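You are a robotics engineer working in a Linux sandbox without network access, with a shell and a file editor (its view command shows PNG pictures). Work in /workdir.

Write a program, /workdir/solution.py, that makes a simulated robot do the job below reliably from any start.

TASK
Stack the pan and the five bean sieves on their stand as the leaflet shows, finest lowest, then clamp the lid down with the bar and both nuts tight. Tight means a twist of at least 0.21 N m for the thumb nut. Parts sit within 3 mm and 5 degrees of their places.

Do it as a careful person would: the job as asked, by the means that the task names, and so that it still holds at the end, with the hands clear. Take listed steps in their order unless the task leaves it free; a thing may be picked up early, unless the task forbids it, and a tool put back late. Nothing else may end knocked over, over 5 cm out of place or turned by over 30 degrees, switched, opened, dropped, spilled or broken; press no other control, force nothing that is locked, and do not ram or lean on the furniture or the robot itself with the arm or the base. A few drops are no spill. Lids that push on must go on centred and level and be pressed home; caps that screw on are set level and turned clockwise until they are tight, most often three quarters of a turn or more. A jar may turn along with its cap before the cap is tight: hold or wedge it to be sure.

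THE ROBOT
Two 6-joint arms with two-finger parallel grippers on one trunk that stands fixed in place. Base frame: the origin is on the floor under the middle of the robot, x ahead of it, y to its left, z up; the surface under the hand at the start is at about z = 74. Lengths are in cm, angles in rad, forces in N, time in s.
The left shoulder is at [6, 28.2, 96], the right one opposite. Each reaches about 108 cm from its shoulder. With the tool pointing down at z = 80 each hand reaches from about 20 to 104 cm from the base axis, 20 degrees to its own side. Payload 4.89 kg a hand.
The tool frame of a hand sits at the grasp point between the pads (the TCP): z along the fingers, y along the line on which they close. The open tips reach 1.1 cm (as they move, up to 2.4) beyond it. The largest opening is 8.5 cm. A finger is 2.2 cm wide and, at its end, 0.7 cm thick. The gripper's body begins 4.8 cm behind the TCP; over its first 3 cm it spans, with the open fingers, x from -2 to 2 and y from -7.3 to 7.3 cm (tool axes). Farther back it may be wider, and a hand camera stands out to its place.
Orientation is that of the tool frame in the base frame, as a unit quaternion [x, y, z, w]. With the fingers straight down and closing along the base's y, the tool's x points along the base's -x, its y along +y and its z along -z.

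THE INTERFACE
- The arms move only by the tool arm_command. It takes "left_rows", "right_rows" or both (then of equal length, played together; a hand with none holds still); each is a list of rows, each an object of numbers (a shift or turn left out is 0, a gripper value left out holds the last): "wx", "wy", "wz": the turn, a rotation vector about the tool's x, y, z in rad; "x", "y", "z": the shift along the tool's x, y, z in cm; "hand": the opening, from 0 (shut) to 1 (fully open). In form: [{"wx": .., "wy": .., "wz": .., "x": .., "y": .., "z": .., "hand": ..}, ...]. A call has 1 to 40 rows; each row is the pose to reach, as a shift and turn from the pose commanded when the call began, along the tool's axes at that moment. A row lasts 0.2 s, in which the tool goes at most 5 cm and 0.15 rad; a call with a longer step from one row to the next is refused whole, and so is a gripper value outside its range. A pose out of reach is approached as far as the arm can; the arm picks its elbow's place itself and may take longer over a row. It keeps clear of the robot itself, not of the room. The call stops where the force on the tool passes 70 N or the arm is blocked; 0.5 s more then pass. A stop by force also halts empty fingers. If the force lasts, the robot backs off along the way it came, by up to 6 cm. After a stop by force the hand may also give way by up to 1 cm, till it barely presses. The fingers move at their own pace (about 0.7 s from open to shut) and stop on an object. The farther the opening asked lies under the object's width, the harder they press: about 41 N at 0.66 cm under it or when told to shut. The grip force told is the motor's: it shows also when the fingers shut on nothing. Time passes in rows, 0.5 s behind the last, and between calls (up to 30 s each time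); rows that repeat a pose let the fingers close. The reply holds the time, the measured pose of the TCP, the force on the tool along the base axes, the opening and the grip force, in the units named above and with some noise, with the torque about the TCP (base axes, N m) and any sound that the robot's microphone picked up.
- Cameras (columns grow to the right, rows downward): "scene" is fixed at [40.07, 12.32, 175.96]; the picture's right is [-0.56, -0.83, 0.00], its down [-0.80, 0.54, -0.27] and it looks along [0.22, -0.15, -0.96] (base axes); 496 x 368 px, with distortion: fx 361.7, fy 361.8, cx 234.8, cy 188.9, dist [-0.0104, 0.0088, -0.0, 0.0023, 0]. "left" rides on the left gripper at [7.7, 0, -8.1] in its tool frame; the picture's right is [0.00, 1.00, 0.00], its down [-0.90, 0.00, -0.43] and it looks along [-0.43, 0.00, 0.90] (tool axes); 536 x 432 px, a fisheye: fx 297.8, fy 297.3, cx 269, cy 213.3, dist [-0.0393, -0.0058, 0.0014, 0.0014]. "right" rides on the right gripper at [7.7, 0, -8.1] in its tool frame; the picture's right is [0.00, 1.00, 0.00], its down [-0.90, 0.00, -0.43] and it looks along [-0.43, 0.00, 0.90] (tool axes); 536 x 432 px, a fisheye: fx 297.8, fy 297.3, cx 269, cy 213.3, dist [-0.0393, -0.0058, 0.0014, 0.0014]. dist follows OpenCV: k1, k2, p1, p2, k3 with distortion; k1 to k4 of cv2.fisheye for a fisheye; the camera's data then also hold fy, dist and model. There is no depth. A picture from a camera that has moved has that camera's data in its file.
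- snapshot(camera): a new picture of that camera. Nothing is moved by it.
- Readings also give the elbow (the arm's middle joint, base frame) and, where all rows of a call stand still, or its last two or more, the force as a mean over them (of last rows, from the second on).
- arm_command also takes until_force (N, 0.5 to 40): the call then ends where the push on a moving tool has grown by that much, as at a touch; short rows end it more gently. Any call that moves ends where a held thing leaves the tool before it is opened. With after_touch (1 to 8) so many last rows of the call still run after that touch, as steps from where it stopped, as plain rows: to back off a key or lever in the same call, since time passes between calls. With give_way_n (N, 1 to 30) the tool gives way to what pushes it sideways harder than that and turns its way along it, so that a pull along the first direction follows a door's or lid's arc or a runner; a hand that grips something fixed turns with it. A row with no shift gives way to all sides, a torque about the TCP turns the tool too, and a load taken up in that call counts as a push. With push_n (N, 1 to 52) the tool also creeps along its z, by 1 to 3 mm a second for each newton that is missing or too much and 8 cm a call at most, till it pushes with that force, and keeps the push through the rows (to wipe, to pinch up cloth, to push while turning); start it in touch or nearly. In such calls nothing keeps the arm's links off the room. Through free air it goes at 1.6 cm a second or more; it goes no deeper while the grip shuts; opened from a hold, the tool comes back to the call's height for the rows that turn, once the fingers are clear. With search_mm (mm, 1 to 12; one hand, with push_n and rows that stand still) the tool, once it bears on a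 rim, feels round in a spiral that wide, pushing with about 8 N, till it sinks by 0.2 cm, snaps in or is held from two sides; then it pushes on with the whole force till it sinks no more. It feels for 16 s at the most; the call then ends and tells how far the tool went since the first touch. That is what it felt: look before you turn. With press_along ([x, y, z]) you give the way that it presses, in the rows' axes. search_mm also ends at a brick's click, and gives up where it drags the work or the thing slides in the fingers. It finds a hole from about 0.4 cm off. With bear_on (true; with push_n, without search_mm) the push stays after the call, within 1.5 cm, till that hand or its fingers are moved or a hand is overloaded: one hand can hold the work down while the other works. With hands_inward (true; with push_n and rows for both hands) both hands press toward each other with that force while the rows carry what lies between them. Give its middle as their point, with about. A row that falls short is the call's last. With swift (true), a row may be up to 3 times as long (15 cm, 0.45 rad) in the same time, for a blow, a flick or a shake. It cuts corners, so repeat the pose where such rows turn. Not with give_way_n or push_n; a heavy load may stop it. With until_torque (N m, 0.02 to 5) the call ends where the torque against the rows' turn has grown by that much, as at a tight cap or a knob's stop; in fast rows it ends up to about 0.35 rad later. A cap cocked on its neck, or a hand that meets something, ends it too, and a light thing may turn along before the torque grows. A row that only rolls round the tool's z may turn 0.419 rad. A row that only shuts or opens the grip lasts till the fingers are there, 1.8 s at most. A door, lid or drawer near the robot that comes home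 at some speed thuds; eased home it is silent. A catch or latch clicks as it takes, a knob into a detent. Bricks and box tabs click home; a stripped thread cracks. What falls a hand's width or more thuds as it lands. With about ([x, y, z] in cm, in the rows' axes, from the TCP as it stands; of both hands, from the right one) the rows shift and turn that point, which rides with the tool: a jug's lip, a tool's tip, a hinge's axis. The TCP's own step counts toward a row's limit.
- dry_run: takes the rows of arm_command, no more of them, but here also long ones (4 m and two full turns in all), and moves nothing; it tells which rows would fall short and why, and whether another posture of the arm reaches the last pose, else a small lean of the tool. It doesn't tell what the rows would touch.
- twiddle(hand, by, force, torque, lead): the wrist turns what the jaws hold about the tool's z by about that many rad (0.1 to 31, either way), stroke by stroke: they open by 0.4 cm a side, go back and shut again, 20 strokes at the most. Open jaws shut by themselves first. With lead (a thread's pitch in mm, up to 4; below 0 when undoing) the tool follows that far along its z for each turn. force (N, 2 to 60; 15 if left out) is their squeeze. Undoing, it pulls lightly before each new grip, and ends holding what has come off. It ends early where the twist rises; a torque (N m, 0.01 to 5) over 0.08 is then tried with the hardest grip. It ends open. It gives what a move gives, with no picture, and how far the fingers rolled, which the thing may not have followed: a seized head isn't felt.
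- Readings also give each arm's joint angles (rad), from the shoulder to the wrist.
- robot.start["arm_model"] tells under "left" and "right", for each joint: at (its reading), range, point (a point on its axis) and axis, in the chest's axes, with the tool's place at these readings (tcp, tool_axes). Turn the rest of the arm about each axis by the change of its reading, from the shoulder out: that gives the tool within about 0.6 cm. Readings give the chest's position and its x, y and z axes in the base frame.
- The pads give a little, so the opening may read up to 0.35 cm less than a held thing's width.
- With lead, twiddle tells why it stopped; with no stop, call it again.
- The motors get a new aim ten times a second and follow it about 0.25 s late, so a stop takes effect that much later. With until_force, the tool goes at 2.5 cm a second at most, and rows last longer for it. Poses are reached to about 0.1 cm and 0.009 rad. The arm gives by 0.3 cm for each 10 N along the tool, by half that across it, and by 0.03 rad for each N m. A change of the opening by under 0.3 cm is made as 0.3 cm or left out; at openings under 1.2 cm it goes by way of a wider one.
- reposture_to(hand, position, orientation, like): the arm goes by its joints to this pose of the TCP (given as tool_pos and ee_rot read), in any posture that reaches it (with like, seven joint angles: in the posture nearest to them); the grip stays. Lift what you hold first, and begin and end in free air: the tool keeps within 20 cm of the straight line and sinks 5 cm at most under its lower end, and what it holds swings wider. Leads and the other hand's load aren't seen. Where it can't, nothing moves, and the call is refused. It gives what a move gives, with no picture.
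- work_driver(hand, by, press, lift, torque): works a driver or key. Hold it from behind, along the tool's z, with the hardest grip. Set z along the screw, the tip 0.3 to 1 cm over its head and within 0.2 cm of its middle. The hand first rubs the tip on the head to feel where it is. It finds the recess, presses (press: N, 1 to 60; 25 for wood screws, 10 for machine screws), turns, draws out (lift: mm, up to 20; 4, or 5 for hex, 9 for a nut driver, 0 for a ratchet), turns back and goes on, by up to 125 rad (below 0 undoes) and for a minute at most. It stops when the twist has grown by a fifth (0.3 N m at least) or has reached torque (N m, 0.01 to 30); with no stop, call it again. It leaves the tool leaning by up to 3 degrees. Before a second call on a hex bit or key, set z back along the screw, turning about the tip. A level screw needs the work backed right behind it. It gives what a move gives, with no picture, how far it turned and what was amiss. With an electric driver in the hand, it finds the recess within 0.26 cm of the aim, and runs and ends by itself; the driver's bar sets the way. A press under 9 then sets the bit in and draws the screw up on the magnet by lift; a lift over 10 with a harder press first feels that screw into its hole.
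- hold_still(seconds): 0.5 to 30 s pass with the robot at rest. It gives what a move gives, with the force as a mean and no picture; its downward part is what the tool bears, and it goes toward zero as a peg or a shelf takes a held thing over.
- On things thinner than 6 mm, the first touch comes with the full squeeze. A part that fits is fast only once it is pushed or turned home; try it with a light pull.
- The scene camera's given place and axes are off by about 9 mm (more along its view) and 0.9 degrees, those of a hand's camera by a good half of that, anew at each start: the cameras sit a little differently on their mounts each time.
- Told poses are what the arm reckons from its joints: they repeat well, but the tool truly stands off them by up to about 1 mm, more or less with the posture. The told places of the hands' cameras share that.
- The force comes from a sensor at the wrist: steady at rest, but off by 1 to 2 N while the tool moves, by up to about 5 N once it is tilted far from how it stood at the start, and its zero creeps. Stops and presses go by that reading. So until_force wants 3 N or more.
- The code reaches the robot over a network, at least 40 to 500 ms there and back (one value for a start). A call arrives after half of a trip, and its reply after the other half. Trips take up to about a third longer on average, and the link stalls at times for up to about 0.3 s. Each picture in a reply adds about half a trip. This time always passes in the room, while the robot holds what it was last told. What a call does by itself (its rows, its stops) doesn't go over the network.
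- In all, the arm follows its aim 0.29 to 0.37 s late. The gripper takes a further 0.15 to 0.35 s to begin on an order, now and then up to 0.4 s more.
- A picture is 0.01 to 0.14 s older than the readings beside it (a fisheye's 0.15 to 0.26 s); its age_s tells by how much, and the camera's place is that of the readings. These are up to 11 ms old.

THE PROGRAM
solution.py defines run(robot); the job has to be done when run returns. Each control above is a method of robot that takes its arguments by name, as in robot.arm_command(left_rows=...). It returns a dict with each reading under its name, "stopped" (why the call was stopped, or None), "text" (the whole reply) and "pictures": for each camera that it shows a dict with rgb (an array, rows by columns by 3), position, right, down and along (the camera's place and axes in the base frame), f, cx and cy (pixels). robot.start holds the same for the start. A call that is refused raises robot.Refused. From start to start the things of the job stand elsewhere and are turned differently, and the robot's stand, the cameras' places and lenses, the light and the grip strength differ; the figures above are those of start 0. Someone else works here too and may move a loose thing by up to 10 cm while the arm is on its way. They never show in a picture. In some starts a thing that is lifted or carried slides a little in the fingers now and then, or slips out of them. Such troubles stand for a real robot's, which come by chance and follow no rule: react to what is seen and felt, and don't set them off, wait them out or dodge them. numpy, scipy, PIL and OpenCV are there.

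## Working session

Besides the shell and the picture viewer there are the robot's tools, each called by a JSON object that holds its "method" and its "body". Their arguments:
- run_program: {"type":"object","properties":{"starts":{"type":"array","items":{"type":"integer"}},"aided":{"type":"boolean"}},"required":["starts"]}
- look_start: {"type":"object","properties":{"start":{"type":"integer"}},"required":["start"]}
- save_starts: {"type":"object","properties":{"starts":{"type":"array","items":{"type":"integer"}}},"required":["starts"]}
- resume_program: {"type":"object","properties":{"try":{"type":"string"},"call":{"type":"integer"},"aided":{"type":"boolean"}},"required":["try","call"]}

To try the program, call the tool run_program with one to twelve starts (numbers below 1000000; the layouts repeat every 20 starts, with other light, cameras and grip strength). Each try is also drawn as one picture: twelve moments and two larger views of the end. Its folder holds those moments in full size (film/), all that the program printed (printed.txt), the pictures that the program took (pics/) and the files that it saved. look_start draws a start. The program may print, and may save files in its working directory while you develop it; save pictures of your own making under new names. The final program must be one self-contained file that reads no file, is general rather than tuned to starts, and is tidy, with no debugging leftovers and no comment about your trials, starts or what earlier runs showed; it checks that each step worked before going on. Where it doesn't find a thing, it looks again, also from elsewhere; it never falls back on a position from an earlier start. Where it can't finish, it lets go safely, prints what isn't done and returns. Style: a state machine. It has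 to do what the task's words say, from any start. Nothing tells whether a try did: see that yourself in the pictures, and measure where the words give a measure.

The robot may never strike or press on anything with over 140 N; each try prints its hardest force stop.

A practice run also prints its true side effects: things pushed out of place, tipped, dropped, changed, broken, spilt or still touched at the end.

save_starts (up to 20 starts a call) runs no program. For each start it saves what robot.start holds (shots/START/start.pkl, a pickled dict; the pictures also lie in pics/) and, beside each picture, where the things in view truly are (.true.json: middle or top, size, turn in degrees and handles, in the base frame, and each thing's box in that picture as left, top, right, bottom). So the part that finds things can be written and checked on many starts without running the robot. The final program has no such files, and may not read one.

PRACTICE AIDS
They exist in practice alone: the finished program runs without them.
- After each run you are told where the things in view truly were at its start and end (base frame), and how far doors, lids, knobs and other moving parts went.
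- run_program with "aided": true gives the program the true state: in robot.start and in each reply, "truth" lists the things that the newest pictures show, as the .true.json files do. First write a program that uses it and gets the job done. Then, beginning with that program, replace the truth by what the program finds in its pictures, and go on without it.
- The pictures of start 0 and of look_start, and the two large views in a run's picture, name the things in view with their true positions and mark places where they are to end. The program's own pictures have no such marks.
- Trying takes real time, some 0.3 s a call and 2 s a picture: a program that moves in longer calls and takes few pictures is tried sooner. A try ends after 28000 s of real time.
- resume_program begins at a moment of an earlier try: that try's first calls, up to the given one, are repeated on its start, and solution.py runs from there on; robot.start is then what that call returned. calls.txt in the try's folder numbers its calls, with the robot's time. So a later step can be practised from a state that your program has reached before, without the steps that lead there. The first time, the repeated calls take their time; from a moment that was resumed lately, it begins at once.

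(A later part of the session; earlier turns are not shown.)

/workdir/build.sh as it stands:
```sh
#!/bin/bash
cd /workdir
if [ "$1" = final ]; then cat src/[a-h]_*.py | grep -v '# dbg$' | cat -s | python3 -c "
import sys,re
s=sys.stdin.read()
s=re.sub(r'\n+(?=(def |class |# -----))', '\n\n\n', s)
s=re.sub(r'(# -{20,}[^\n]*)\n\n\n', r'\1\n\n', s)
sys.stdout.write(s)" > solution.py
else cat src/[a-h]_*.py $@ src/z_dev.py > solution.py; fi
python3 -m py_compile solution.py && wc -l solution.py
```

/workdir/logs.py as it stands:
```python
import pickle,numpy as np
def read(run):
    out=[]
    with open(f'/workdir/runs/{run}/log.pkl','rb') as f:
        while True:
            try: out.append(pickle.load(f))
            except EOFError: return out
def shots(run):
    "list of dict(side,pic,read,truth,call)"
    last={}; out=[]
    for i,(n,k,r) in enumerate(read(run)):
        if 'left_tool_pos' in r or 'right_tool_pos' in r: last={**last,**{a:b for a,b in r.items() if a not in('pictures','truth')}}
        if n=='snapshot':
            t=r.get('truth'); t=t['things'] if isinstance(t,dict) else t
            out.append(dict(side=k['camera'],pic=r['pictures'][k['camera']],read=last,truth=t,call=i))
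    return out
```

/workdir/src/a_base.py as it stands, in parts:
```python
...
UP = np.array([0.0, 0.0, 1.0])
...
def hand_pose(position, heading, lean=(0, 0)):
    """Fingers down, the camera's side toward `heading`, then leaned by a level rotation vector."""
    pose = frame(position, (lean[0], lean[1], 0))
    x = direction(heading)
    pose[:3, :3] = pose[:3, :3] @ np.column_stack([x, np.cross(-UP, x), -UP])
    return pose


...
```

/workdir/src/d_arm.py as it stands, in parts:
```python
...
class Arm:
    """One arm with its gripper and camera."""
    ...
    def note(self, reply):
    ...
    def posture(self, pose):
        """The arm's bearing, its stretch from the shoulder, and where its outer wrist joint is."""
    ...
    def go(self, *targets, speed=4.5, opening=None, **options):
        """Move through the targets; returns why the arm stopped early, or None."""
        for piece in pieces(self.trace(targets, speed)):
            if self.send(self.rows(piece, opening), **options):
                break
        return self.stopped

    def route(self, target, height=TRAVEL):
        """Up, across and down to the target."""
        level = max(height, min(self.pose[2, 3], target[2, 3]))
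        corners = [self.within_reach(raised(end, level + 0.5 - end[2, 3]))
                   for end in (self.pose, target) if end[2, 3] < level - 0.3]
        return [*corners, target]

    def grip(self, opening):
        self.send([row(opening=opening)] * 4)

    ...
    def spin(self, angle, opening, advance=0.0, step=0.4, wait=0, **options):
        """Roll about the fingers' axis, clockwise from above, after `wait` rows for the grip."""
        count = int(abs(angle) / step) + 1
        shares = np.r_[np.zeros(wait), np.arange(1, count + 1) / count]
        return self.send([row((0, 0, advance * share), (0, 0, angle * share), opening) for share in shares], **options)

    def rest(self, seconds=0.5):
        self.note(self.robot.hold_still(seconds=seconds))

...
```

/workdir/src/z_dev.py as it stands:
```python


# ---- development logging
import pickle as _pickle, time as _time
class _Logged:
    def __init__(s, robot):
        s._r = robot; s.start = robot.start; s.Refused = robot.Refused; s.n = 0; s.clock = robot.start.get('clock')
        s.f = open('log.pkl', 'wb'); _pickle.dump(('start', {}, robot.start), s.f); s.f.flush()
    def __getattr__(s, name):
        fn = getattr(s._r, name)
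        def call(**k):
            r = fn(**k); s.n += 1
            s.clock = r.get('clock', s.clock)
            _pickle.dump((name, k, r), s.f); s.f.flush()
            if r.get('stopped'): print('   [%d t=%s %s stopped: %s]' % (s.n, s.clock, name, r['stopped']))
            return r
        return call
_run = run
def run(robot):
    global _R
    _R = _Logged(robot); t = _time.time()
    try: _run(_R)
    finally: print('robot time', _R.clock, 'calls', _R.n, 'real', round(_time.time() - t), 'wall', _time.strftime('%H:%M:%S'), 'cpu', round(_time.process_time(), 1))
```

```bash
cd /workdir && for s in 2 5; do echo "#### $s"; sed 's/stopped in row.*hand): //; s/; the commanded.*//' runs/008_start$s/printed.txt | grep -v "0.40 None" | grep "touched\|search\|pull\|stroke\|rod\|^[a-z]\|LOOSE\|seated\|stand (" | cut -c1-200; done
```

```text
#### 2
      stand (62.21 -2.67 74.00 t 0.0 0.0 y 89.5) 0.8663967611336032
      stand (62.23 -2.68 74.00 t 0.0 0.0 y 89.5) 0.9403973509933775
      touched True short 0.04 [-0.03  0.03] [ 0.1 -0.1  1.1]
      stand (62.27 -2.66 74.00 t 0.0 0.0 y 89.8) 0.847953216374269
      seated pan (0.05 0.04 0.10 t -1.6 1.2 y 0.0) 0.7515527950310559
      stand (62.29 -2.96 74.00 t 0.0 0.0 y 89.7) 0.8304347826086956
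      stand (62.38 -2.97 74.00 t 0.0 0.0 y 89.8) 0.9529411764705882
      touched True short -0.02 [0.02 0.01] [-0.1 -0.2  1. ]
      stand (62.27 -2.95 74.00 t 0.0 0.0 y 89.7) 0.8984126984126984
      seated blue (0.01 0.07 -0.04 t 0.5 0.1 y -0.0) 0.777027027027027
      stand (62.24 -2.68 74.00 t 0.0 0.0 y 89.5) 0.8114035087719298
      stand (62.21 -2.68 74.00 t 0.0 0.0 y 89.7) 0.9894179894179894
      touched True short 0.01 [-0.02  0.01] [0.  0.5 1.1]
      stand (62.26 -2.62 74.00 t 0.0 0.0 y 89.7) 0.8513011152416357
      seated green (0.12 0.01 -0.02 t -0.6 0.3 y 0.0) 0.8874172185430463
      stand (62.30 -2.93 74.00 t 0.0 0.0 y 89.7) 0.9070631970260223
      stand (62.35 -2.92 74.00 t 0.0 0.0 y 89.8) 0.9246231155778895
      touched True short 0.02 [0.02 0.01] [ 0.   0.  -0.7]
      stand (62.29 -2.92 74.00 t 0.0 0.0 y 89.7) 0.9178571428571428
      seated yellow (0.09 -0.02 -0.03 t 0.1 -0.1 y 0.0) 0.9735099337748344
      stand (62.30 -2.94 74.00 t 0.0 0.0 y 89.8) 0.9073170731707317
      stand (62.30 -2.88 74.00 t 0.0 0.0 y 89.9) 0.9178743961352657
      touched True short 0.00 [0.03 0.06] [-0.3  0.   0.5]
      stand (62.30 -2.90 74.00 t 0.0 0.0 y 89.7) 0.9056603773584906
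      seated orange (0.04 -0.06 -0.05 t 0.5 0.4 y -0.0) 0.8389261744966443
      stand (62.27 -2.91 74.00 t 0.0 0.0 y 89.9) 0.8888888888888888
      stand (62.30 -2.87 74.00 t 0.0 0.0 y 89.8) 0.8640776699029126
      touched True short 0.04 [-0.06 -0.02] [-1.2  0.6  0.6]
      stand (62.30 -2.91 74.00 t 0.0 0.0 y 89.7) 0.902834008097166
      seated red (-0.10 0.05 -0.07 t 0.7 0.3 y -0.0) 0.823943661971831
      stand (62.20 -2.65 74.00 t 0.0 0.0 y 89.7) 0.8062015503875969
      stand (62.25 -2.63 74.00 t 0.0 0.0 y 89.7) 0.8933333333333333
      touched True short 0.01 [0.02 0.02] [0.1 0.1 0.2]
      stand (62.22 -2.61 74.00 t 0.0 0.0 y 89.7) 0.9176470588235294
      seated lid (-0.00 0.13 0.08 t -0.2 -0.2 y -0.0) 0.7909090909090909
      stand (62.09 -2.66 74.00 t 0.0 0.0 y 90.2) None
      rod -7.6 (62.07 -10.39 96.30 t 0.0 0.0 y 89.7) 0.3870967741935484 off [-0.12 -0.18]
      rod 7.6 (62.26 4.99 96.30 t 0.0 0.0 y 89.7) None off [0. 0.]
      stand (62.27 -2.58 74.00 t 0.0 0.0 y 89.7) None
      rod -7.6 (62.19 -10.21 96.30 t 0.0 0.0 y 89.7) None off [0. 0.]
      rod 7.6 (62.26 4.99 96.30 t 0.0 0.0 y 89.7) None off [0. 0.]
      touched True short 0.03 [0.06 0.02] [0.3 0.4 0. ]
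      stand (62.21 -2.70 74.00 t 0.0 0.0 y 89.7) None
      seated bar (-0.01 0.00 -0.09 t -0.8 -0.5 y -0.3) 0.9371069182389937
      stand (62.23 -2.59 74.00 t 0.0 0.0 y 89.8) 0.8933333333333333
      rod -7.6 (62.16 -10.22 96.30 t 0.0 0.0 y 89.8) 0.967741935483871 off [-0.05 -0.03]
      stand (62.23 -2.58 74.00 t 0.0 0.0 y 89.7) 0.9081081081081082
      rod -7.6 (62.15 -10.23 96.30 t 0.0 0.0 y 89.7) 0.9032258064516129 off [-0.03 -0.05]
      touched True short 0.06 [0.06 0.06] [0.4 0.3 0.4]
      pull 1.76 [ 7.28 -8.12 -4.53] [0.   0.01 0.01] 98.73 -0.01
      stroke 5.60 [ 62.32 -10.54  95.79] [-0.4  4.9  0. ] 0.01 3.0 None
      stroke 5.60 [ 62.32 -10.54  95.68] [-2.9  3.7 -0.3] 0.03 2.92 None
      stroke 5.60 [ 62.32 -10.54  95.57] [-2.   4.6  1.6] 0.02 2.96 None
      stroke 5.59 [ 62.32 -10.54  95.46] [-4.2  4.1  2.3] 0.03 2.96 None
      stroke 5.60 [ 62.32 -10.54  95.34] [-1.5  5.6  0.7] 0.01 2.92 None
      stand (62.22 -2.65 74.00 t 0.0 0.0 y 89.7) 0.8396946564885496
      rod 7.6 (62.23 4.99 96.30 t 0.0 0.0 y 89.7) 0.8387096774193549 off [-0.03  0.04]
      stand (62.26 -2.61 74.00 t 0.0 0.0 y 89.7) 0.8514285714285714
      rod 7.6 (62.27 4.96 96.30 t 0.0 0.0 y 89.7) 1.0 off [-0.03 -0.04]
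      touched True short 0.05 [0.1  0.01] [0.5 0.5 0.9]
      pull 3.29 [ 5.88 -7.66 -2.55] [0. 0. 0.] 98.67 0.02
      pull 2.47 [10.57 -1.4  -2.71] [-0.04  0.    0.01] 98.67 0.0
      pull 2.95 [10.86 -1.31 -2.85] [-0.09 -0.02  0.04] 98.54 0.04
      pull 2.92 [10.82 -1.7  -2.6 ] [-0.04  0.01  0.01] 98.41 0.04
second nut: its thread does not catch
second nut: the right arm stopped: the held thing left the tool
second nut: the second nut is nowhere to be seen
second nut: the second nut is nowhere to be seen
robot time 775.4 calls 471 real 1494 wall 18:21:51 cpu 27.7
#### 5
      stand (69.48 -9.98 74.00 t 0.0 0.0 y 90.1) 0.9163179916317992
      stand (69.49 -9.94 74.00 t 0.0 0.0 y 89.9) 0.9391891891891891
      touched True short 0.00 [ 0.02 -0.  ] [-0.8  0.9  1. ]
      stand (69.49 -10.01 74.00 t 0.0 0.0 y 90.0) 0.8517441860465116
      seated pan (-0.02 -0.00 0.04 t -1.2 0.9 y 0.0) 0.7670807453416149
      stand (69.49 -10.00 74.00 t 0.0 0.0 y 90.0) 0.8995633187772926
      stand (69.51 -9.95 74.00 t 0.0 0.0 y 90.0) 0.9583333333333334
      touched True short -0.00 [-0.02  0.02] [-1.2  0.8  0.3]
      stand (69.49 -10.01 74.00 t 0.0 0.0 y 90.1) 0.8607594936708861
      seated blue (-0.04 0.02 -0.03 t -0.5 -0.1 y 0.0) 0.668918918918919
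      stand (69.51 -10.01 74.00 t 0.0 0.0 y 90.0) 0.9054054054054054
      stand (69.49 -9.96 74.00 t 0.0 0.0 y 90.1) 0.9354838709677419
      touched True short -0.02 [-0.03 -0.  ] [-0.6  0.6  0.9]
      stand (69.51 -9.99 74.00 t 0.0 0.0 y 90.1) 0.8745519713261649
      seated green (-0.04 -0.02 -0.03 t -0.2 0.3 y 0.0) 0.88
      stand (69.75 -9.99 74.00 t 0.0 0.0 y 90.2) 0.9234234234234234
      stand (69.76 -9.99 74.00 t 0.0 0.0 y 90.2) 0.9043062200956937
      touched True short -0.00 [0.02 0.02] [-0.4  0.   0.8]
      stand (69.76 -9.96 74.00 t 0.0 0.0 y 89.9) 0.8200836820083682
      seated yellow (0.00 0.09 -0.03 t 0.1 0.1 y -0.0) 0.96
      stand (69.73 -9.90 74.00 t 0.0 0.0 y 90.1) 0.896551724137931
      stand (69.76 -9.93 74.00 t 0.0 0.0 y 90.0) 0.8440366972477065
      touched True short 0.00 [-0.01  0.01] [-0.6  0.2  0.8]
      stand (69.75 -9.92 74.00 t 0.0 0.0 y 90.1) 0.8509316770186336
      seated orange (0.00 0.03 -0.06 t -0.0 0.2 y 0.0) 0.8601398601398601
      stand (69.73 -9.90 74.00 t 0.0 0.0 y 90.1) 0.8021201413427562
      stand (69.76 -9.94 74.00 t 0.0 0.0 y 90.0) 0.7787234042553192
      touched True short -0.01 [ 0.04 -0.04] [0.5 0.  0.3]
      stand (69.75 -9.92 74.00 t 0.0 0.0 y 90.1) 0.8344594594594594
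      seated red (-0.06 -0.05 -0.09 t 0.1 0.4 y -0.0) 0.841726618705036
      stand (69.42 -10.01 74.00 t 0.0 0.0 y 90.1) 0.7804878048780488
      stand (69.48 -9.99 74.00 t 0.0 0.0 y 90.2) 0.8693693693693694
      touched True short 0.02 [-0.    0.02] [-0.6  0.9  1.4]
      stand (69.50 -9.99 74.00 t 0.0 0.0 y 90.1) 0.8536585365853658
      seated lid (-0.01 0.06 0.04 t -0.2 0.3 y 0.0) 0.8623853211009175
bar: the fingers did not close on it
      stand (69.38 -10.00 74.00 t 0.0 0.0 y 90.0) None
      rod -7.6 (69.37 -17.70 96.30 t 0.0 0.0 y 90.1) 0.41935483870967744 off [-0.14 -0.11]
      rod 7.6 (69.49 -2.39 96.30 t 0.0 0.0 y 90.1) None off [0. 0.]
      stand (69.49 -10.55 74.00 t 0.0 0.0 y 90.1) None
      rod -7.6 (69.51 -17.59 96.30 t 0.0 0.0 y 90.1) None off [0. 0.]
      rod 7.6 (69.49 -2.39 96.30 t 0.0 0.0 y 90.1) None off [0. 0.]
      touched True short 0.01 [0.   0.05] [-0.9  0.9  1.7]
      stand (69.48 -10.03 74.00 t 0.0 0.0 y 90.2) None
      seated bar (0.05 -0.05 -0.11 t -0.5 -0.2 y -0.0) 0.9290322580645162
      stand (69.47 -9.96 74.00 t 0.0 0.0 y 90.1) 0.8068965517241379
      rod -7.6 (69.41 -17.56 96.30 t 0.0 0.0 y 90.1) 0.9354838709677419 off [-0.08  0.  ]
      stand (69.49 -9.99 74.00 t 0.0 0.0 y 90.2) 0.8315789473684211
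      rod -7.6 (69.45 -17.59 96.30 t 0.0 0.0 y 90.2) 1.0 off [-0.07  0.  ]
      touched True short 0.03 [0.15 0.03] [ 2.1 -0.4  0.8]
      pull 3.82 [ 0.07  1.33 -4.29] [0. 0. 0.] 98.71 -0.03
      stroke 5.60 [ 69.46 -17.55  95.77] [-0.6  1.3  1.1] 0.01 2.9 None
      stroke 5.60 [ 69.46 -17.55  95.66] [-0.2  1.3  0.3] 0.03 3.0 None
      stroke 5.59 [ 69.46 -17.55  95.55] [-0.4  1.5  1. ] 0.05 2.97 None
      stroke 5.61 [ 69.46 -17.55  95.44] [-0.4  1.   1.1] -0.01 2.9 None
      stroke 5.61 [ 69.46 -17.55  95.32] [-1.   1.3  0.9] 0.04 2.97 None
      stand (69.49 -10.00 74.00 t 0.0 0.0 y 90.0) None
      rod 7.6 (69.40 -2.38 96.30 t 0.0 0.0 y 90.2) 1.0 off [-0.07  0.01]
      stand (69.51 -9.97 74.00 t 0.0 0.0 y 90.2) 0.75
      rod 7.6 (69.44 -2.37 96.30 t 0.0 0.0 y 90.2) 1.0 off [-0.04  0.  ]
      touched True short 0.06 [0.07 0.  ] [-0.1  0.6  1.1]
      pull 3.52 [ 2.8   4.56 -2.21] [0. 0. 0.] 98.75 0.05
      pull 5.01 [ 1.56  4.57 -0.61] [ 0.   -0.01  0.  ] 98.69 0.02
      pull 4.96 [ 1.83  4.54 -0.57] [0. 0. 0.] 98.56 0.05
      pull 5.29 [ 3.68  0.61 -2.16] [0.01 0.   0.01] 98.45 0.04
second nut: its thread does not catch
second nut: the right arm stopped: the held thing left the tool
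second nut: the second nut is nowhere to be seen
second nut: the second nut is nowhere to be seen
robot time 1022.8 calls 480 real 1838 wall 18:27:35 cpu 28.9
```

```bash
cd /workdir && grep -il twiddle runs/00[3-6]*/printed.txt runs/00[3-6]*/calls.txt; grep -i -A3 twid runs/00[3-6]*/printed.txt | cut -c1-600 | head -30; python3 - <<'E'
from dev import *
L=read('008_start0')
for i in (357,358,359,363,364,365): 
    n,k,r=L[i]; print(i,n,{a:b for a,b in k.items() if 'rows' not in a}); print(r['text'][:900]); print()
S=shots('008_start0')
print([t for t in S[-1]['truth'] if 'nut' in t['name']])
S=shots('008_start5')
for s in S:
    for t in s['truth']:
        if 'stand' in t['name']: print(s['call'],t['centre'],t['yaw'],end='; ')
E
```

```text
runs/005_start0/calls.txt
runs/006_start0/calls.txt
357 arm_command {'until_torque': 0.08}
clock: 678.2
left_tool_pos: [40.12, 46.06, 107.99]
left_ee_rot: [0.003, 1.0, -0.002, 0.0]
left_wrist_force: [1.2, -1.1, 0.9]
left_torque: [0.17, 0.15, -0.03]
left_width: 2.07
left_gripper_force: 0.1
left_joint angles: [-0.52, -0.422, 0.0, 2.059, 1.634, 1.569, -0.525]
left_elbow: [-8.81, 32.73, 134.8]
right_tool_pos: [69.57, -1.39, 97.93]
right_ee_rot: [-0.298, 0.954, 0.002, 0.003]
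right_wrist_force: [-0.4, 0.6, 0.3]
right_torque: [-0.01, -0.01, -0.05]
right_width: 3.0
right_gripper_force: 18.9
right_joint angles: [0.389, 0.648, 0.0, 1.124, 1.778, 1.567, -0.216]
right_elbow: [29.5, -31.58, 129.92]
right joints allow a turn about the tool's z of: [3.316, -2.793]
chest position: [-0.01, 0.0, 96.0]
chest axes: [[1.0, 0.0, 0.0], [0.0, 1.0, 0.0], [0.0, 0.0, 1.0]]
stopped in row 13 (right hand): the torque grew by the amount asked; the commanded pose is now the measured one

358 arm_command {}
clock: 680.1
left_tool_pos: [40.11, 46.06, 107.99]
left_ee_rot: [0.003, 1.0, -0.002, 0.0]
left_wrist_force: [1.5, -1.1, 0.7]
left_mean force: [1.25, -1.11, 0.7]
left_torque: [0.16, 0.2, -0.03]
left_width: 2.07
left_gripper_force: 0.1
left_joint angles: [-0.52, -0.422, 0.0, 2.059, 1.634, 1.569, -0.525]
left_elbow: [-8.81, 32.73, 134.8]
right_tool_pos: [69.57, -1.39, 97.93]
right_ee_rot: [-0.311, 0.951, 0.002, 0.003]
right_wrist_force: [0.1, -0.4, 0.2]
right_mean force: [0.06, -0.31, 0.14]
right_torque: [0.05, 0.02, 0.01]
right_width: 4.12
right_gripper_force: 0.1
right_joint angles: [0.389, 0.648, 0.0, 1.124, 1.778, 1.567, -0.244]
right_elbow: [29.5, -31.58, 129.92]
right joints allow a turn about the tool's z of: [3.316, -2.793]
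chest position: [-0.01, 0.0, 96.0]
chest axes: [[1.0, 0.0, 0.0], [0.0, 1.0, 0.0], [0.0, 0.0, 1.0]]

359 arm_command {}
clock: 681.7
left_tool_pos: [40.12, 46.05, 107.99]
left_ee_rot: [0.003, 1.0, -0.002, 0.0]
left_wrist_force: [1.1, -0.9, 0.9]
left_torque: [0.15, 0.15, -0.02]
left_width: 2.07
left_gripper_force: 0.0
left_joint angles: [-0.52, -0.422, 0.0, 2.059, 1.634, 1.569, -0.525]
left_elbow: [-8.81, 32.73, 134.8]
right_tool_pos: [69.58, -1.38, 103.5]
right_ee_rot: [-0.311, 0.951, 0.002, 0.004]
right_wrist_force: [0.1, -0.4, -0.4]
right_torque: [0.05, 0.01, -0.01]
right_width: 4.12
right_gripper_force: 0.0
right_joint angles: [0.389, 0.627, 0.0, 1.014, 1.649, 1.567, -0.244]
right_elbow: [28.81, -31.91, 130.41]
right joints allow a turn about the tool's z of: [3.316, -2.793]
chest position: [-0.01, 0.0, 96.0]
chest axes: [[1.0, 0.0, 0.0], [0.0, 1.0, 0.0], [0.0, 0.0, 1.0]]

363 arm_command {'until_torque': 0.08}
clock: 692.9
left_tool_pos: [40.11, 46.06, 107.99]
left_ee_rot: [0.003, 1.0, -0.002, 0.0]
left_wrist_force: [1.1, -0.9, 0.5]
left_torque: [0.15, 0.15, -0.03]
left_width: 2.07
left_gripper_force: 0.0
left_joint angles: [-0.52, -0.422, 0.0, 2.059, 1.634, 1.569, -0.525]
left_elbow: [-8.81, 32.73, 134.8]
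right_tool_pos: [68.52, -16.62, 98.13]
right_ee_rot: [0.861, -0.509, 0.0, -0.001]
right_wrist_force: [-0.5, -0.5, 0.6]
right_torque: [-0.05, -0.01, -0.04]
right_width: 2.91
right_gripper_force: 18.4
right_joint angles: [0.185, 0.456, 0.0, 1.422, 1.88, 1.567, -1.89]
right_elbow: [24.3, -37.9, 134.21]
right joints allow a turn about the tool's z of: [4.887, -1.047]
chest position: [-0.01, 0.0, 96.0]
chest axes: [[1.0, 0.0, 0.0], [0.0, 1.0, 0.0], [0.0, 0.0, 1.0]]
stopped in row 7 (right hand): the torque grew by the amount asked; the commanded pose is now the measured one

364 arm_command {}
clock: 694.7
left_tool_pos: [40.11, 46.06, 107.99]
left_ee_rot: [0.003, 1.0, -0.002, 0.0]
left_wrist_force: [0.7, -0.8, 0.5]
left_torque: [0.12, 0.09, -0.03]
left_width: 2.07
left_gripper_force: 0.1
left_joint angles: [-0.52, -0.422, 0.0, 2.059, 1.634, 1.569, -0.525]
left_elbow: [-8.81, 32.73, 134.8]
right_tool_pos: [68.51, -16.62, 98.13]
right_ee_rot: [0.85, -0.526, 0.0, -0.001]
right_wrist_force: [0.1, -0.1, 0.2]
right_torque: [0.0, 0.03, 0.07]
right_width: 2.91
right_gripper_force: 39.3
right_joint angles: [0.185, 0.456, 0.0, 1.422, 1.88, 1.567, -1.848]
right_elbow: [24.3, -37.9, 134.21]
right joints allow a turn about the tool's z of: [4.887, -1.222]
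chest position: [-0.01, 0.0, 96.0]
chest axes: [[1.0, 0.0, 0.0], [0.0, 1.0, 0.0], [0.0, 0.0, 1.0]]

365 hold_still {'seconds': 0.5}
clock: 695.8
left_tool_pos: [40.11, 46.06, 107.99]
left_ee_rot: [0.003, 1.0, -0.002, 0.0]
left_wrist_force: [1.0, -0.6, 0.7]
left_mean force: [1.11, -0.94, 0.58]
left_torque: [0.1, 0.12, -0.04]
left_width: 2.07
left_gripper_force: 0.0
left_joint angles: [-0.52, -0.422, 0.0, 2.059, 1.634, 1.569, -0.525]
left_elbow: [-8.81, 32.73, 134.8]
right_tool_pos: [68.51, -16.62, 98.13]
right_ee_rot: [0.85, -0.527, 0.0, -0.001]
right_wrist_force: [-0.2, -0.3, -0.1]
right_mean force: [0.04, -0.19, 0.0]
right_torque: [0.04, 0.0, 0.05]
right_width: 2.91
right_gripper_force: 39.5
right_joint angles: [0.185, 0.456, 0.0, 1.422, 1.88, 1.567, -1.847]
right_elbow: [24.3, -37.9, 134.21]
chest position: [-0.01, 0.0, 96.0]
chest axes: [[1.0, 0.0, 0.0], [0.0, 1.0, 0.0], [0.0, 0.0, 1.0]]

[{'name': 'thumb nut', 'centre': [68.5, -16.6, 96.0], 'size': [3.0, 3.0, 1.6], 'yaw': 155.0, 'tilt': 0, 'foot_top_z': [95.2, 96.8]}, {'name': 'thumb nut', 'centre': [69.6, -1.4, 96.0], 'size': [3.0, 3.0, 1.6], 'yaw': -6.0, 'tilt': 0, 'foot_top_z': [95.2, 96.8]}]
3 [69.5, -10.0, 85.1] -90.0; 5 [69.5, -10.0, 85.1] -90.0; 8 [69.5, -10.0, 85.1] -90.0; 10 [69.5, -10.0, 85.1] -90.0; 14 [69.5, -10.0, 85.1] -90.0; 17 [69.5, -10.0, 85.1] -90.0; 20 [69.5, -10.0, 85.1] -90.0; 23 [69.5, -10.0, 85.1] -90.0; 27 [69.5, -10.0, 85.1] -90.0; 30 [69.5, -10.0, 85.1] -90.0; 33 [69.5, -10.0, 85.1] -90.0; 36 [69.5, -10.0, 85.1] -90.0; 39 [69.5, -10.0, 85.1] -90.0; 44 [69.5, -10.0, 85.1] -90.0; 48 [69.5, -10.0, 85.1] -90.0; 51 [69.5, -10.0, 85.1] -90.0; 54 [69.5, -10.0, 85.1] -90.0; 61 [69.5, -10.0, 85.1] -90.0; 64 [69.5, -10.0, 85.1] -90.0; 69 [69.5, -10.0, 85.1] -90.0; 73 [69.5, -10.0, 85.1] -90.0; 76 [69.5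, -10.0, 85.1] -90.0; 79 [69.5, -10.0, 85.1] -90.0; 86 [69.5, -10.0, 85.1] -90.0; 89 [69.5, -10.0, 85.1] -90.0; 94 [69.5, -10.0, 85.1] -90.0; 98 [69.5, -10.0, 85.1] -90.0; 101 [69.5, -10.0, 85.1] -90.0; 104 [69.5, -10.0, 85.1] -90.0; 111 [69.5, -10.0, 85.1] -90.0; 115 [69.5, -10.0, 85.1] -90.0; 120 [69.5, -10.0, 85.1] -90.0; 124 [69.5, -10.0, 85.1] -90.0; 127 [69.5, -10.0, 85.1] -90.0; 130 [69.5, -10.0, 85.1] -90.0; 137 [69.5, -10.0, 85.1] -90.0; 140 [69.5, -10.0, 85.1] -90.0; 145 [69.5, -10.0, 85.1] -90.0; 149 [69.5, -10.0, 85.1] -90.0; 152 [69.5, -10.0, 85.1] -90.0; 155 [69.5, -10.0, 85.1] -90.0; 162 [69.5, -10.0, 85.1] -90.0; 165 [69.5, -10.0, 85.1] -90.0; 170 [69.5, -10.0, 85.1] -90.0; 174 [69.5, -10.0, 85.1] -90.0; 177 [69.5, -10.0, 85.1] -90.0; 180 [69.5, -10.0, 85.1] -90.0; 187 [69.5, -10.0, 85.1] -90.0; 191 [69.5, -10.0, 85.1] -90.0; 196 [69.5, -10.0, 85.1] -90.0; 200 [69.5, -10.0, 85.1] -90.0; 203 [69.5, -10.0, 85.1] -90.0; 206 [69.5, -10.0, 85.1] -90.0; 213 [69.5, -10.0, 85.1] -90.0; 216 [69.5, -10.0, 85.1] -90.0; 225 [69.5, -10.0, 85.1] -90.0; 228 [69.5, -10.0, 85.1] -90.0; 233 [69.5, -10.0, 85.1] -90.0; 237 [69.5, -10.0, 85.1] -90.0; 240 [69.5, -10.0, 85.1] -90.0; 243 [69.5, -10.0, 85.1] -90.0; 250 [69.5, -10.0, 85.1] -90.0; 253 [69.5, -10.0, 85.1] -90.0; 258 [69.5, -10.0, 85.1] -90.0; 262 [69.5, -10.0, 85.1] -90.0; 265 [69.5, -10.0, 85.1] -90.0; 268 [69.5, -10.0, 85.1] -90.0; 296 [69.5, -10.0, 85.1] -90.0; 301 [69.5, -10.0, 85.1] -90.0; 305 [69.5, -10.0, 85.1] -90.0; 308 [69.5, -10.0, 85.1] -90.0; 311 [69.5, -10.0, 85.1] -90.0; 350 [68.9, -1.8, 85.1] -88.0; 353 [68.9, -1.8, 85.1] -88.0; 356 [68.9, -1.8, 85.1] -88.0; 359 [68.9, -1.8, 85.1] -88.0; 362 [68.9, -1.8, 85.1] -88.0; 366 [68.9, -1.8, 85.1] -88.0; 369 [68.9, -1.8, 85.1] -88.0; 372 [68.9, -1.8, 85.1] -88.0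; 376 [68.9, -1.8, 85.1] -88.0; 379 [68.9, -1.8, 85.1] -88.0; 382 [68.9, -1.8, 85.1] -88.0; 385 [68.9, -1.8, 85.1] -88.0; 388 [68.9, -1.8, 85.1] -88.0; 391 [68.9, -1.8, 85.1] -88.0; 395 [68.9, -1.8, 85.1] -88.0; 398 [68.9, -1.8, 85.1] -88.0; 401 [68.9, -1.8, 85.1] -88.0; 404 [68.9, -1.8, 85.1] -88.0; 407 [68.9, -1.8, 85.1] -88.0; 410 [68.9, -1.8, 85.1] -88.0; 416 [68.9, -1.8, 85.1] -88.0; 419 [68.9, -1.8, 85.1] -88.0; 422 [68.9, -1.8, 85.1] -88.0; 425 [68.9, -1.8, 85.1] -88.0; 428 [68.9, -1.8, 85.1] -88.0; 432 [68.9, -1.8, 85.1] -88.0; 435 [68.9, -1.8, 85.1] -88.0; 438 [68.9, -1.8, 85.1] -88.0; 442 [68.9, -1.8, 85.1] -88.0; 445 [68.9, -1.8, 85.1] -88.0; 448 [68.9, -1.8, 85.1] -88.0; 451 [68.9, -1.8, 85.1] -88.0; 454 [68.9, -1.8, 85.1] -88.0; 457 [68.9, -1.8, 85.1] -88.0; 461 [68.9, -1.8, 85.1] -88.0; 464 [68.9, -1.8, 85.1] -88.0; 467 [68.9, -1.8, 85.1] -88.0; 470 [68.9, -1.8, 85.1] -88.0; 473 [68.9, -1.8, 85.1] -88.0; 476 [68.9, -1.8, 85.1] -88.0; 479 [68.9, -1.8, 85.1] -88.0; 
```

```bash
cd /workdir && python3 - <<'E'
from dev import *
S=shots('008_start0')
ims=[]
for s in S:
    if s['call'] in range(225,262) or s['call']>575:
        im=s['pic']['rgb'][...,::-1].copy(); cv2.putText(im,str(s['call']),(10,30),0,1,(0,0,255),2); ims.append(im)
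print(len(ims))
while len(ims)%3: ims.append(ims[0]*0)
cv2.imwrite('v/a.png',np.vstack([np.hstack(ims[i:i+3]) for i in range(0,len(ims),3)]))
E
```

```text
10
```

View /workdir/v/a.png

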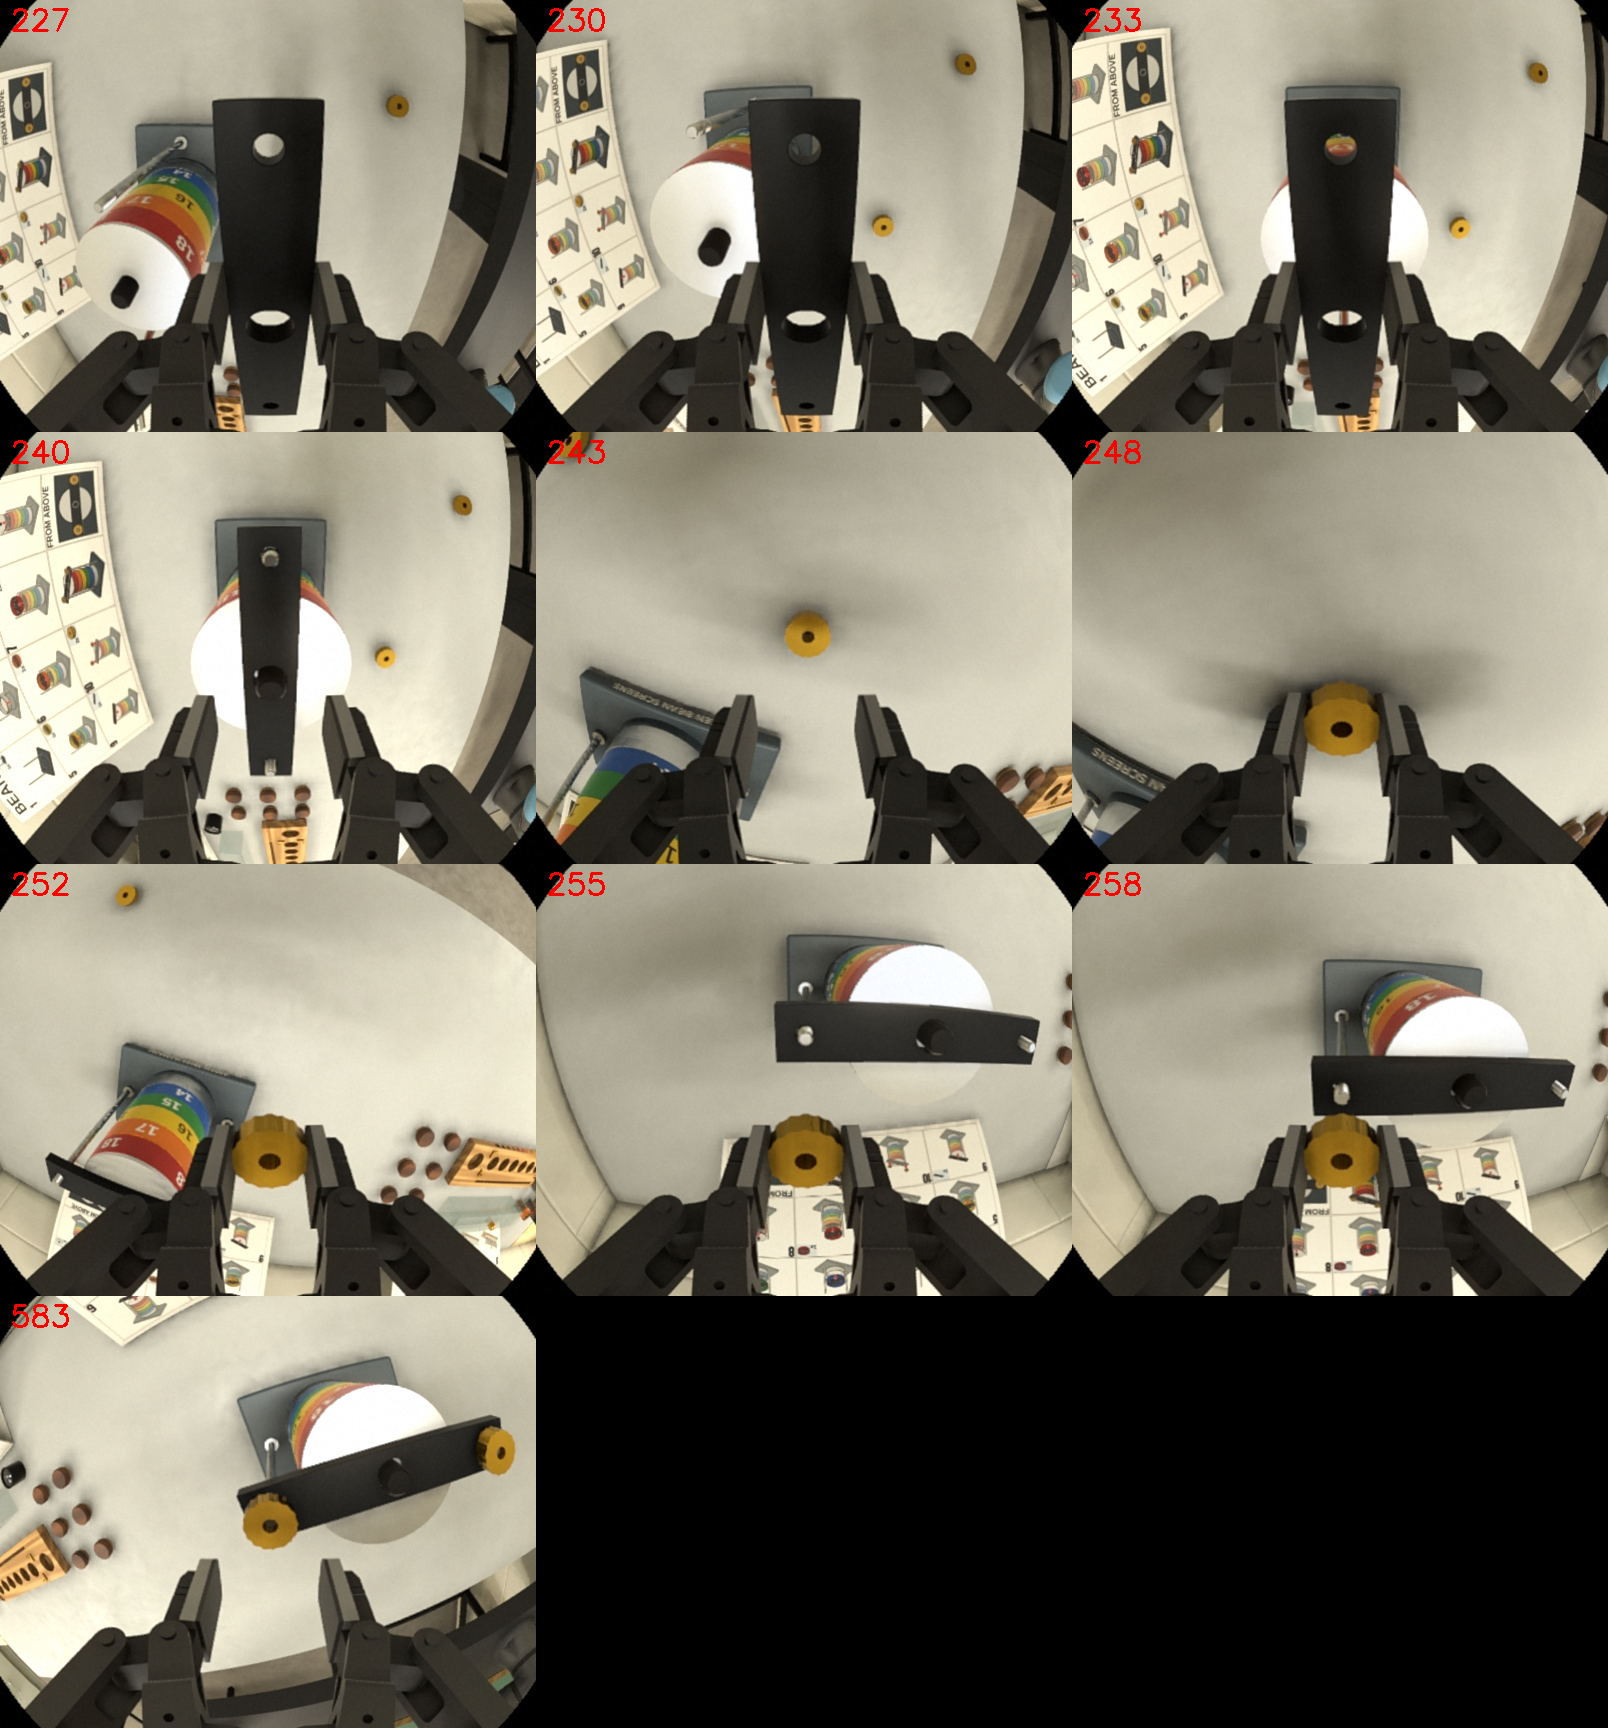

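```bash
cd /workdir && cat > src/t_torque.py <<'E'

def run(robot):
    st = dict(robot.start)
    st['arm_model'] = {s: {'point': [[6.0, y, 0.0]]} for s, y in (('left', 42), ('right', -42))}
    import pickle
    st['arm_model'] = ARM_MODEL
    robot.start = st
    arm = Arm(robot, 'right')
    rods = [np.array([68.5, -16.6, 95.25]), np.array([69.57, -1.42, 95.15])]
    def yaws():
        r = robot.snapshot(camera='right'); t = r['truth']; t = t['things'] if isinstance(t, dict) else t
        return [(x['centre'][1], x['yaw'], x['foot_top_z'][0]) for x in t if 'nut' in x['name']], [(x['centre'], x['yaw']) for x in t if 'stand' in x['name']]
    def over(i, roll=-1.5):
        p = hand_pose(rods[i] + 2.8 * UP, 0)
        p = hand_pose(rods[i] + 2.8 * UP, np.pi + arm.posture(p)[0] - roll)
        arm.go(*arm.route(p, 101), opening=4.2)
    def extra(r):
        return [l for l in r['text'].split('\n') if not l.startswith(('left', 'chest', 'right_ee', 'right_joint', 'right_elbow', 'right joints'))]
    for T in (0.15, 0.3):
        for i in (0, 1):
            over(i); print('before', yaws(), arm.roll)
            r = robot.twiddle(hand='right', by=6, torque=T, lead=1.25); arm.note(r)
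            print('TWIDDLE', i, T, extra(r)); print('after', yaws(), arm.roll)
    for T in (0.25, 0.35, 0.5, 0.7):
        for i in (0, 1):
            over(i); arm.grip(0); arm.rest(); print('before', yaws(), arm.roll, 'tw', arm.twist, arm.width)
            r0 = arm.roll
            arm.spin(1.5, 0, step=0.1, until_torque=T)
            print('SPIN', i, T, 'rolled %.1f' % np.degrees(arm.roll - r0), arm.twist, arm.force, arm.width, arm.stopped is not None); print('after', yaws())
            arm.grip(4.2); print('open', yaws())
E
python3 - <<'E'
import pickle
from logs import read
st=read('008_start0')[0][2]
am={s:{'point':[list(map(float,st['arm_model'][s]['point'][0]))]} for s in ('left','right')}
open('/workdir/src/t_am.py','w').write('\nARM_MODEL = %r\n'%am)
print(am)
E
./build.sh src/t_am.py src/t_torque.py
```

```text
{'left': {'point': [[6.0, 42.0, 0.0]]}, 'right': {'point': [[6.0, -42.0, 0.0]]}}
1353 solution.py
```

{"method": "resume_program", "body": {"try": "008_start0", "call": 359, "aided": true}}

```text
start 0: the program ran to its end; ended at 844 s after 80 calls; force stops 0; side effects: none; picture: runs/009_start0/film.png
truly, at the start (base frame, cm): sieve stand middle [69.0, -9.0, 85.1], turned -94.0 degrees; silver catch pan middle [68.4, -28.6, 75.8], turned -66.0 degrees; blue sieve middle [71.1, 17.8, 75.8], turned -76.0 degrees; green sieve middle [67.2, -45.9, 75.8], turned 7.0 degrees; yellow sieve middle [85.7, 20.8, 75.8], turned 83.0 degrees; orange sieve middle [83.5, 1.5, 75.8], turned -90.0 degrees; red sieve middle [55.0, 14.6, 75.8], turned 119.0 degrees; sieve lid middle [83.5, -14.5, 75.7], turned 90.0 degrees; black clamp bar middle [57.6, -13.5, 74.6], turned -89.0 degrees; thumb nut middle [53.2, 0.8, 74.8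], turned -151.0 degrees; thumb nut middle [41.5, -21.6, 74.8], turned 88.0 degrees; cork stopper middle [65.5, 30.0, 75.1], turned 90.0 degrees; cork stopper middle [65.5, 36.8, 75.1], turned 90.0 degrees; cork stopper middle [72.3, 30.0, 75.1], turned 90.0 degrees; cork stopper middle [72.3, 36.8, 75.1], turned 90.0 degrees; cork stopper middle [79.1, 30.0, 75.1], turned 90.0 degrees
truly, at the end (base frame, cm): sieve stand middle [69.0, -9.0, 85.1], turned -94.0 degrees; silver catch pan middle [69.0, -9.0, 77.8], turned -41.0 degrees; blue sieve middle [69.0, -9.0, 80.6], turned -109.0 degrees; green sieve middle [69.0, -9.0, 83.4], turned 78.0 degrees; yellow sieve middle [69.0, -9.0, 86.2], turned 49.0 degrees; orange sieve middle [68.9, -9.0, 89.0], turned -93.0 degrees; red sieve middle [69.0, -9.1, 91.8], turned 116.0 degrees; sieve lid middle [69.0, -9.0, 94.5], turned 85.0 degrees; black clamp bar middle [69.0, -9.1, 94.6], turned -94.0 degrees; thumb nut middle [68.5, -16.6, 96.0], turned 128.0 degrees; thumb nut middle [69.5, -1.4, 96.0], turned -4.0 degrees; sieve leaflet middle [99.9, -10.0, 87.3], turned -90.0 degrees; cork stopper middle [72.3, 30.0, 75.1], turned 90.0 degrees; cork stopper middle [65.5, 30.0, 75.1], turned 90.0 degrees; cork stopper middle [79.1, 30.0, 75.1], turned 90.0 degrees; cork stopper middle [65.5, 36.8, 75.1], turned 90.0 degrees
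ow the measured one]
SPIN 0 0.35 rolled 13.6 -0.27 [-0.4  0.1  0.2] 2.88 True
after ([(-16.6, -172.0, 95.2), (-1.4, 49.0, 95.2)], [([69.0, -9.0, 85.1], -94.0)])
open ([(-16.6, -172.0, 95.2), (-1.4, 49.0, 95.2)], [([69.0, -9.0, 85.1], -94.0)])
before ([(-16.6, -172.0, 95.2), (-1.4, 49.0, 95.2)], [([69.0, -9.0, 85.1], -94.0)]) -1.496 tw -0.01 3.0
   [45 t=787.0 arm_command stopped: stopped in row 5 (right hand): the torque grew by the amount asked; the commanded pose is now the measured one]
SPIN 1 0.35 rolled 16.0 -0.27 [-1.   0.6 -0.1] 2.88 True
after ([(-16.6, -172.0, 95.2), (-1.4, 47.0, 95.2)], [([69.0, -9.0, 85.1], -94.0)])
open ([(-16.6, -172.0, 95.2), (-1.4, 47.0, 95.2)], [([69.0, -9.0, 85.1], -94.0)])
before ([(-16.6, -172.0, 95.2), (-1.4, 47.0, 95.2)], [([69.0, -9.0, 85.1], -94.0)]) -1.492 tw 0.03 3.0
   [53 t=799.2 arm_command stopped: stopped in row 11 (right hand): the torque grew by the amount asked; the commanded pose is now the measured one]
SPIN 0 0.5 rolled 52.2 -0.33 [0.  0.1 0.4] 2.91 True
after ([(-16.6, 150.0, 95.2), (-1.4, 47.0, 95.2)], [([69.0, -9.0, 85.1], -94.0)])
open ([(-16.6, 150.0, 95.2), (-1.4, 47.0, 95.2)], [([69.0, -9.0, 85.1], -94.0)])
before ([(-16.6, 150.0, 95.2), (-1.4, 47.0, 95.2)], [([69.0, -9.0, 85.1], -94.0)]) -1.497 tw 0.03 3.0
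   [61 t=812.5 arm_command stopped: stopped in row 10 (right hand): the torque grew by the amount asked; the commanded pose is now the measured one]
SPIN 1 0.5 rolled 42.9 -0.45 [0.1 0.  0.2] 2.88 True
after ([(-16.6, 150.0, 95.2), (-1.4, 20.0, 95.2)], [([69.0, -9.0, 85.1], -94.0)])
open ([(-16.6, 150.0, 95.2), (-1.4, 20.0, 95.2)], [([69.0, -9.0, 85.1], -94.0)])
before ([(-16.6, 150.0, 95.2), (-1.4, 20.0, 95.2)], [([69.0, -9.0, 85.1], -94.0)]) -1.494 tw 0.12 2.97
SPIN 0 0.7 rolled 85.0 0.42 [-0.2 -1.3  0.4] 3.0 False
after ([(-16.6, 128.0, 95.2), (-1.4, 20.0, 95.2)], [([69.0, -9.0, 85.1], -94.0)])
open ([(-16.6, 128.0, 95.1), (-1.4, 20.0, 95.2)], [([69.0, -9.0, 85.1], -94.0)])
before ([(-16.6, 128.0, 95.1), (-1.4, 20.0, 95.2)], [([69.0, -9.0, 85.1], -94.0)]) -1.496 tw -0.02 3.0
   [77 t=841.6 arm_command stopped: stopped in row 14 (right hand): the torque grew by the amount asked; the commanded pose is now the measured one]
SPIN 1 0.7 rolled 70.1 -0.2 [-0.5  1.4  0. ] 2.91 True
after ([(-16.6, 128.0, 95.2), (-1.4, -4.0, 95.2)], [([69.0, -9.0, 85.1], -94.0)])
open ([(-16.6, 128.0, 95.2), (-1.4, -4.0, 95.2)], [([69.0, -9.0, 85.1], -94.0)])
robot time 843.8 calls 80 real 577 wall 19:23:22 cpu 1.7
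```

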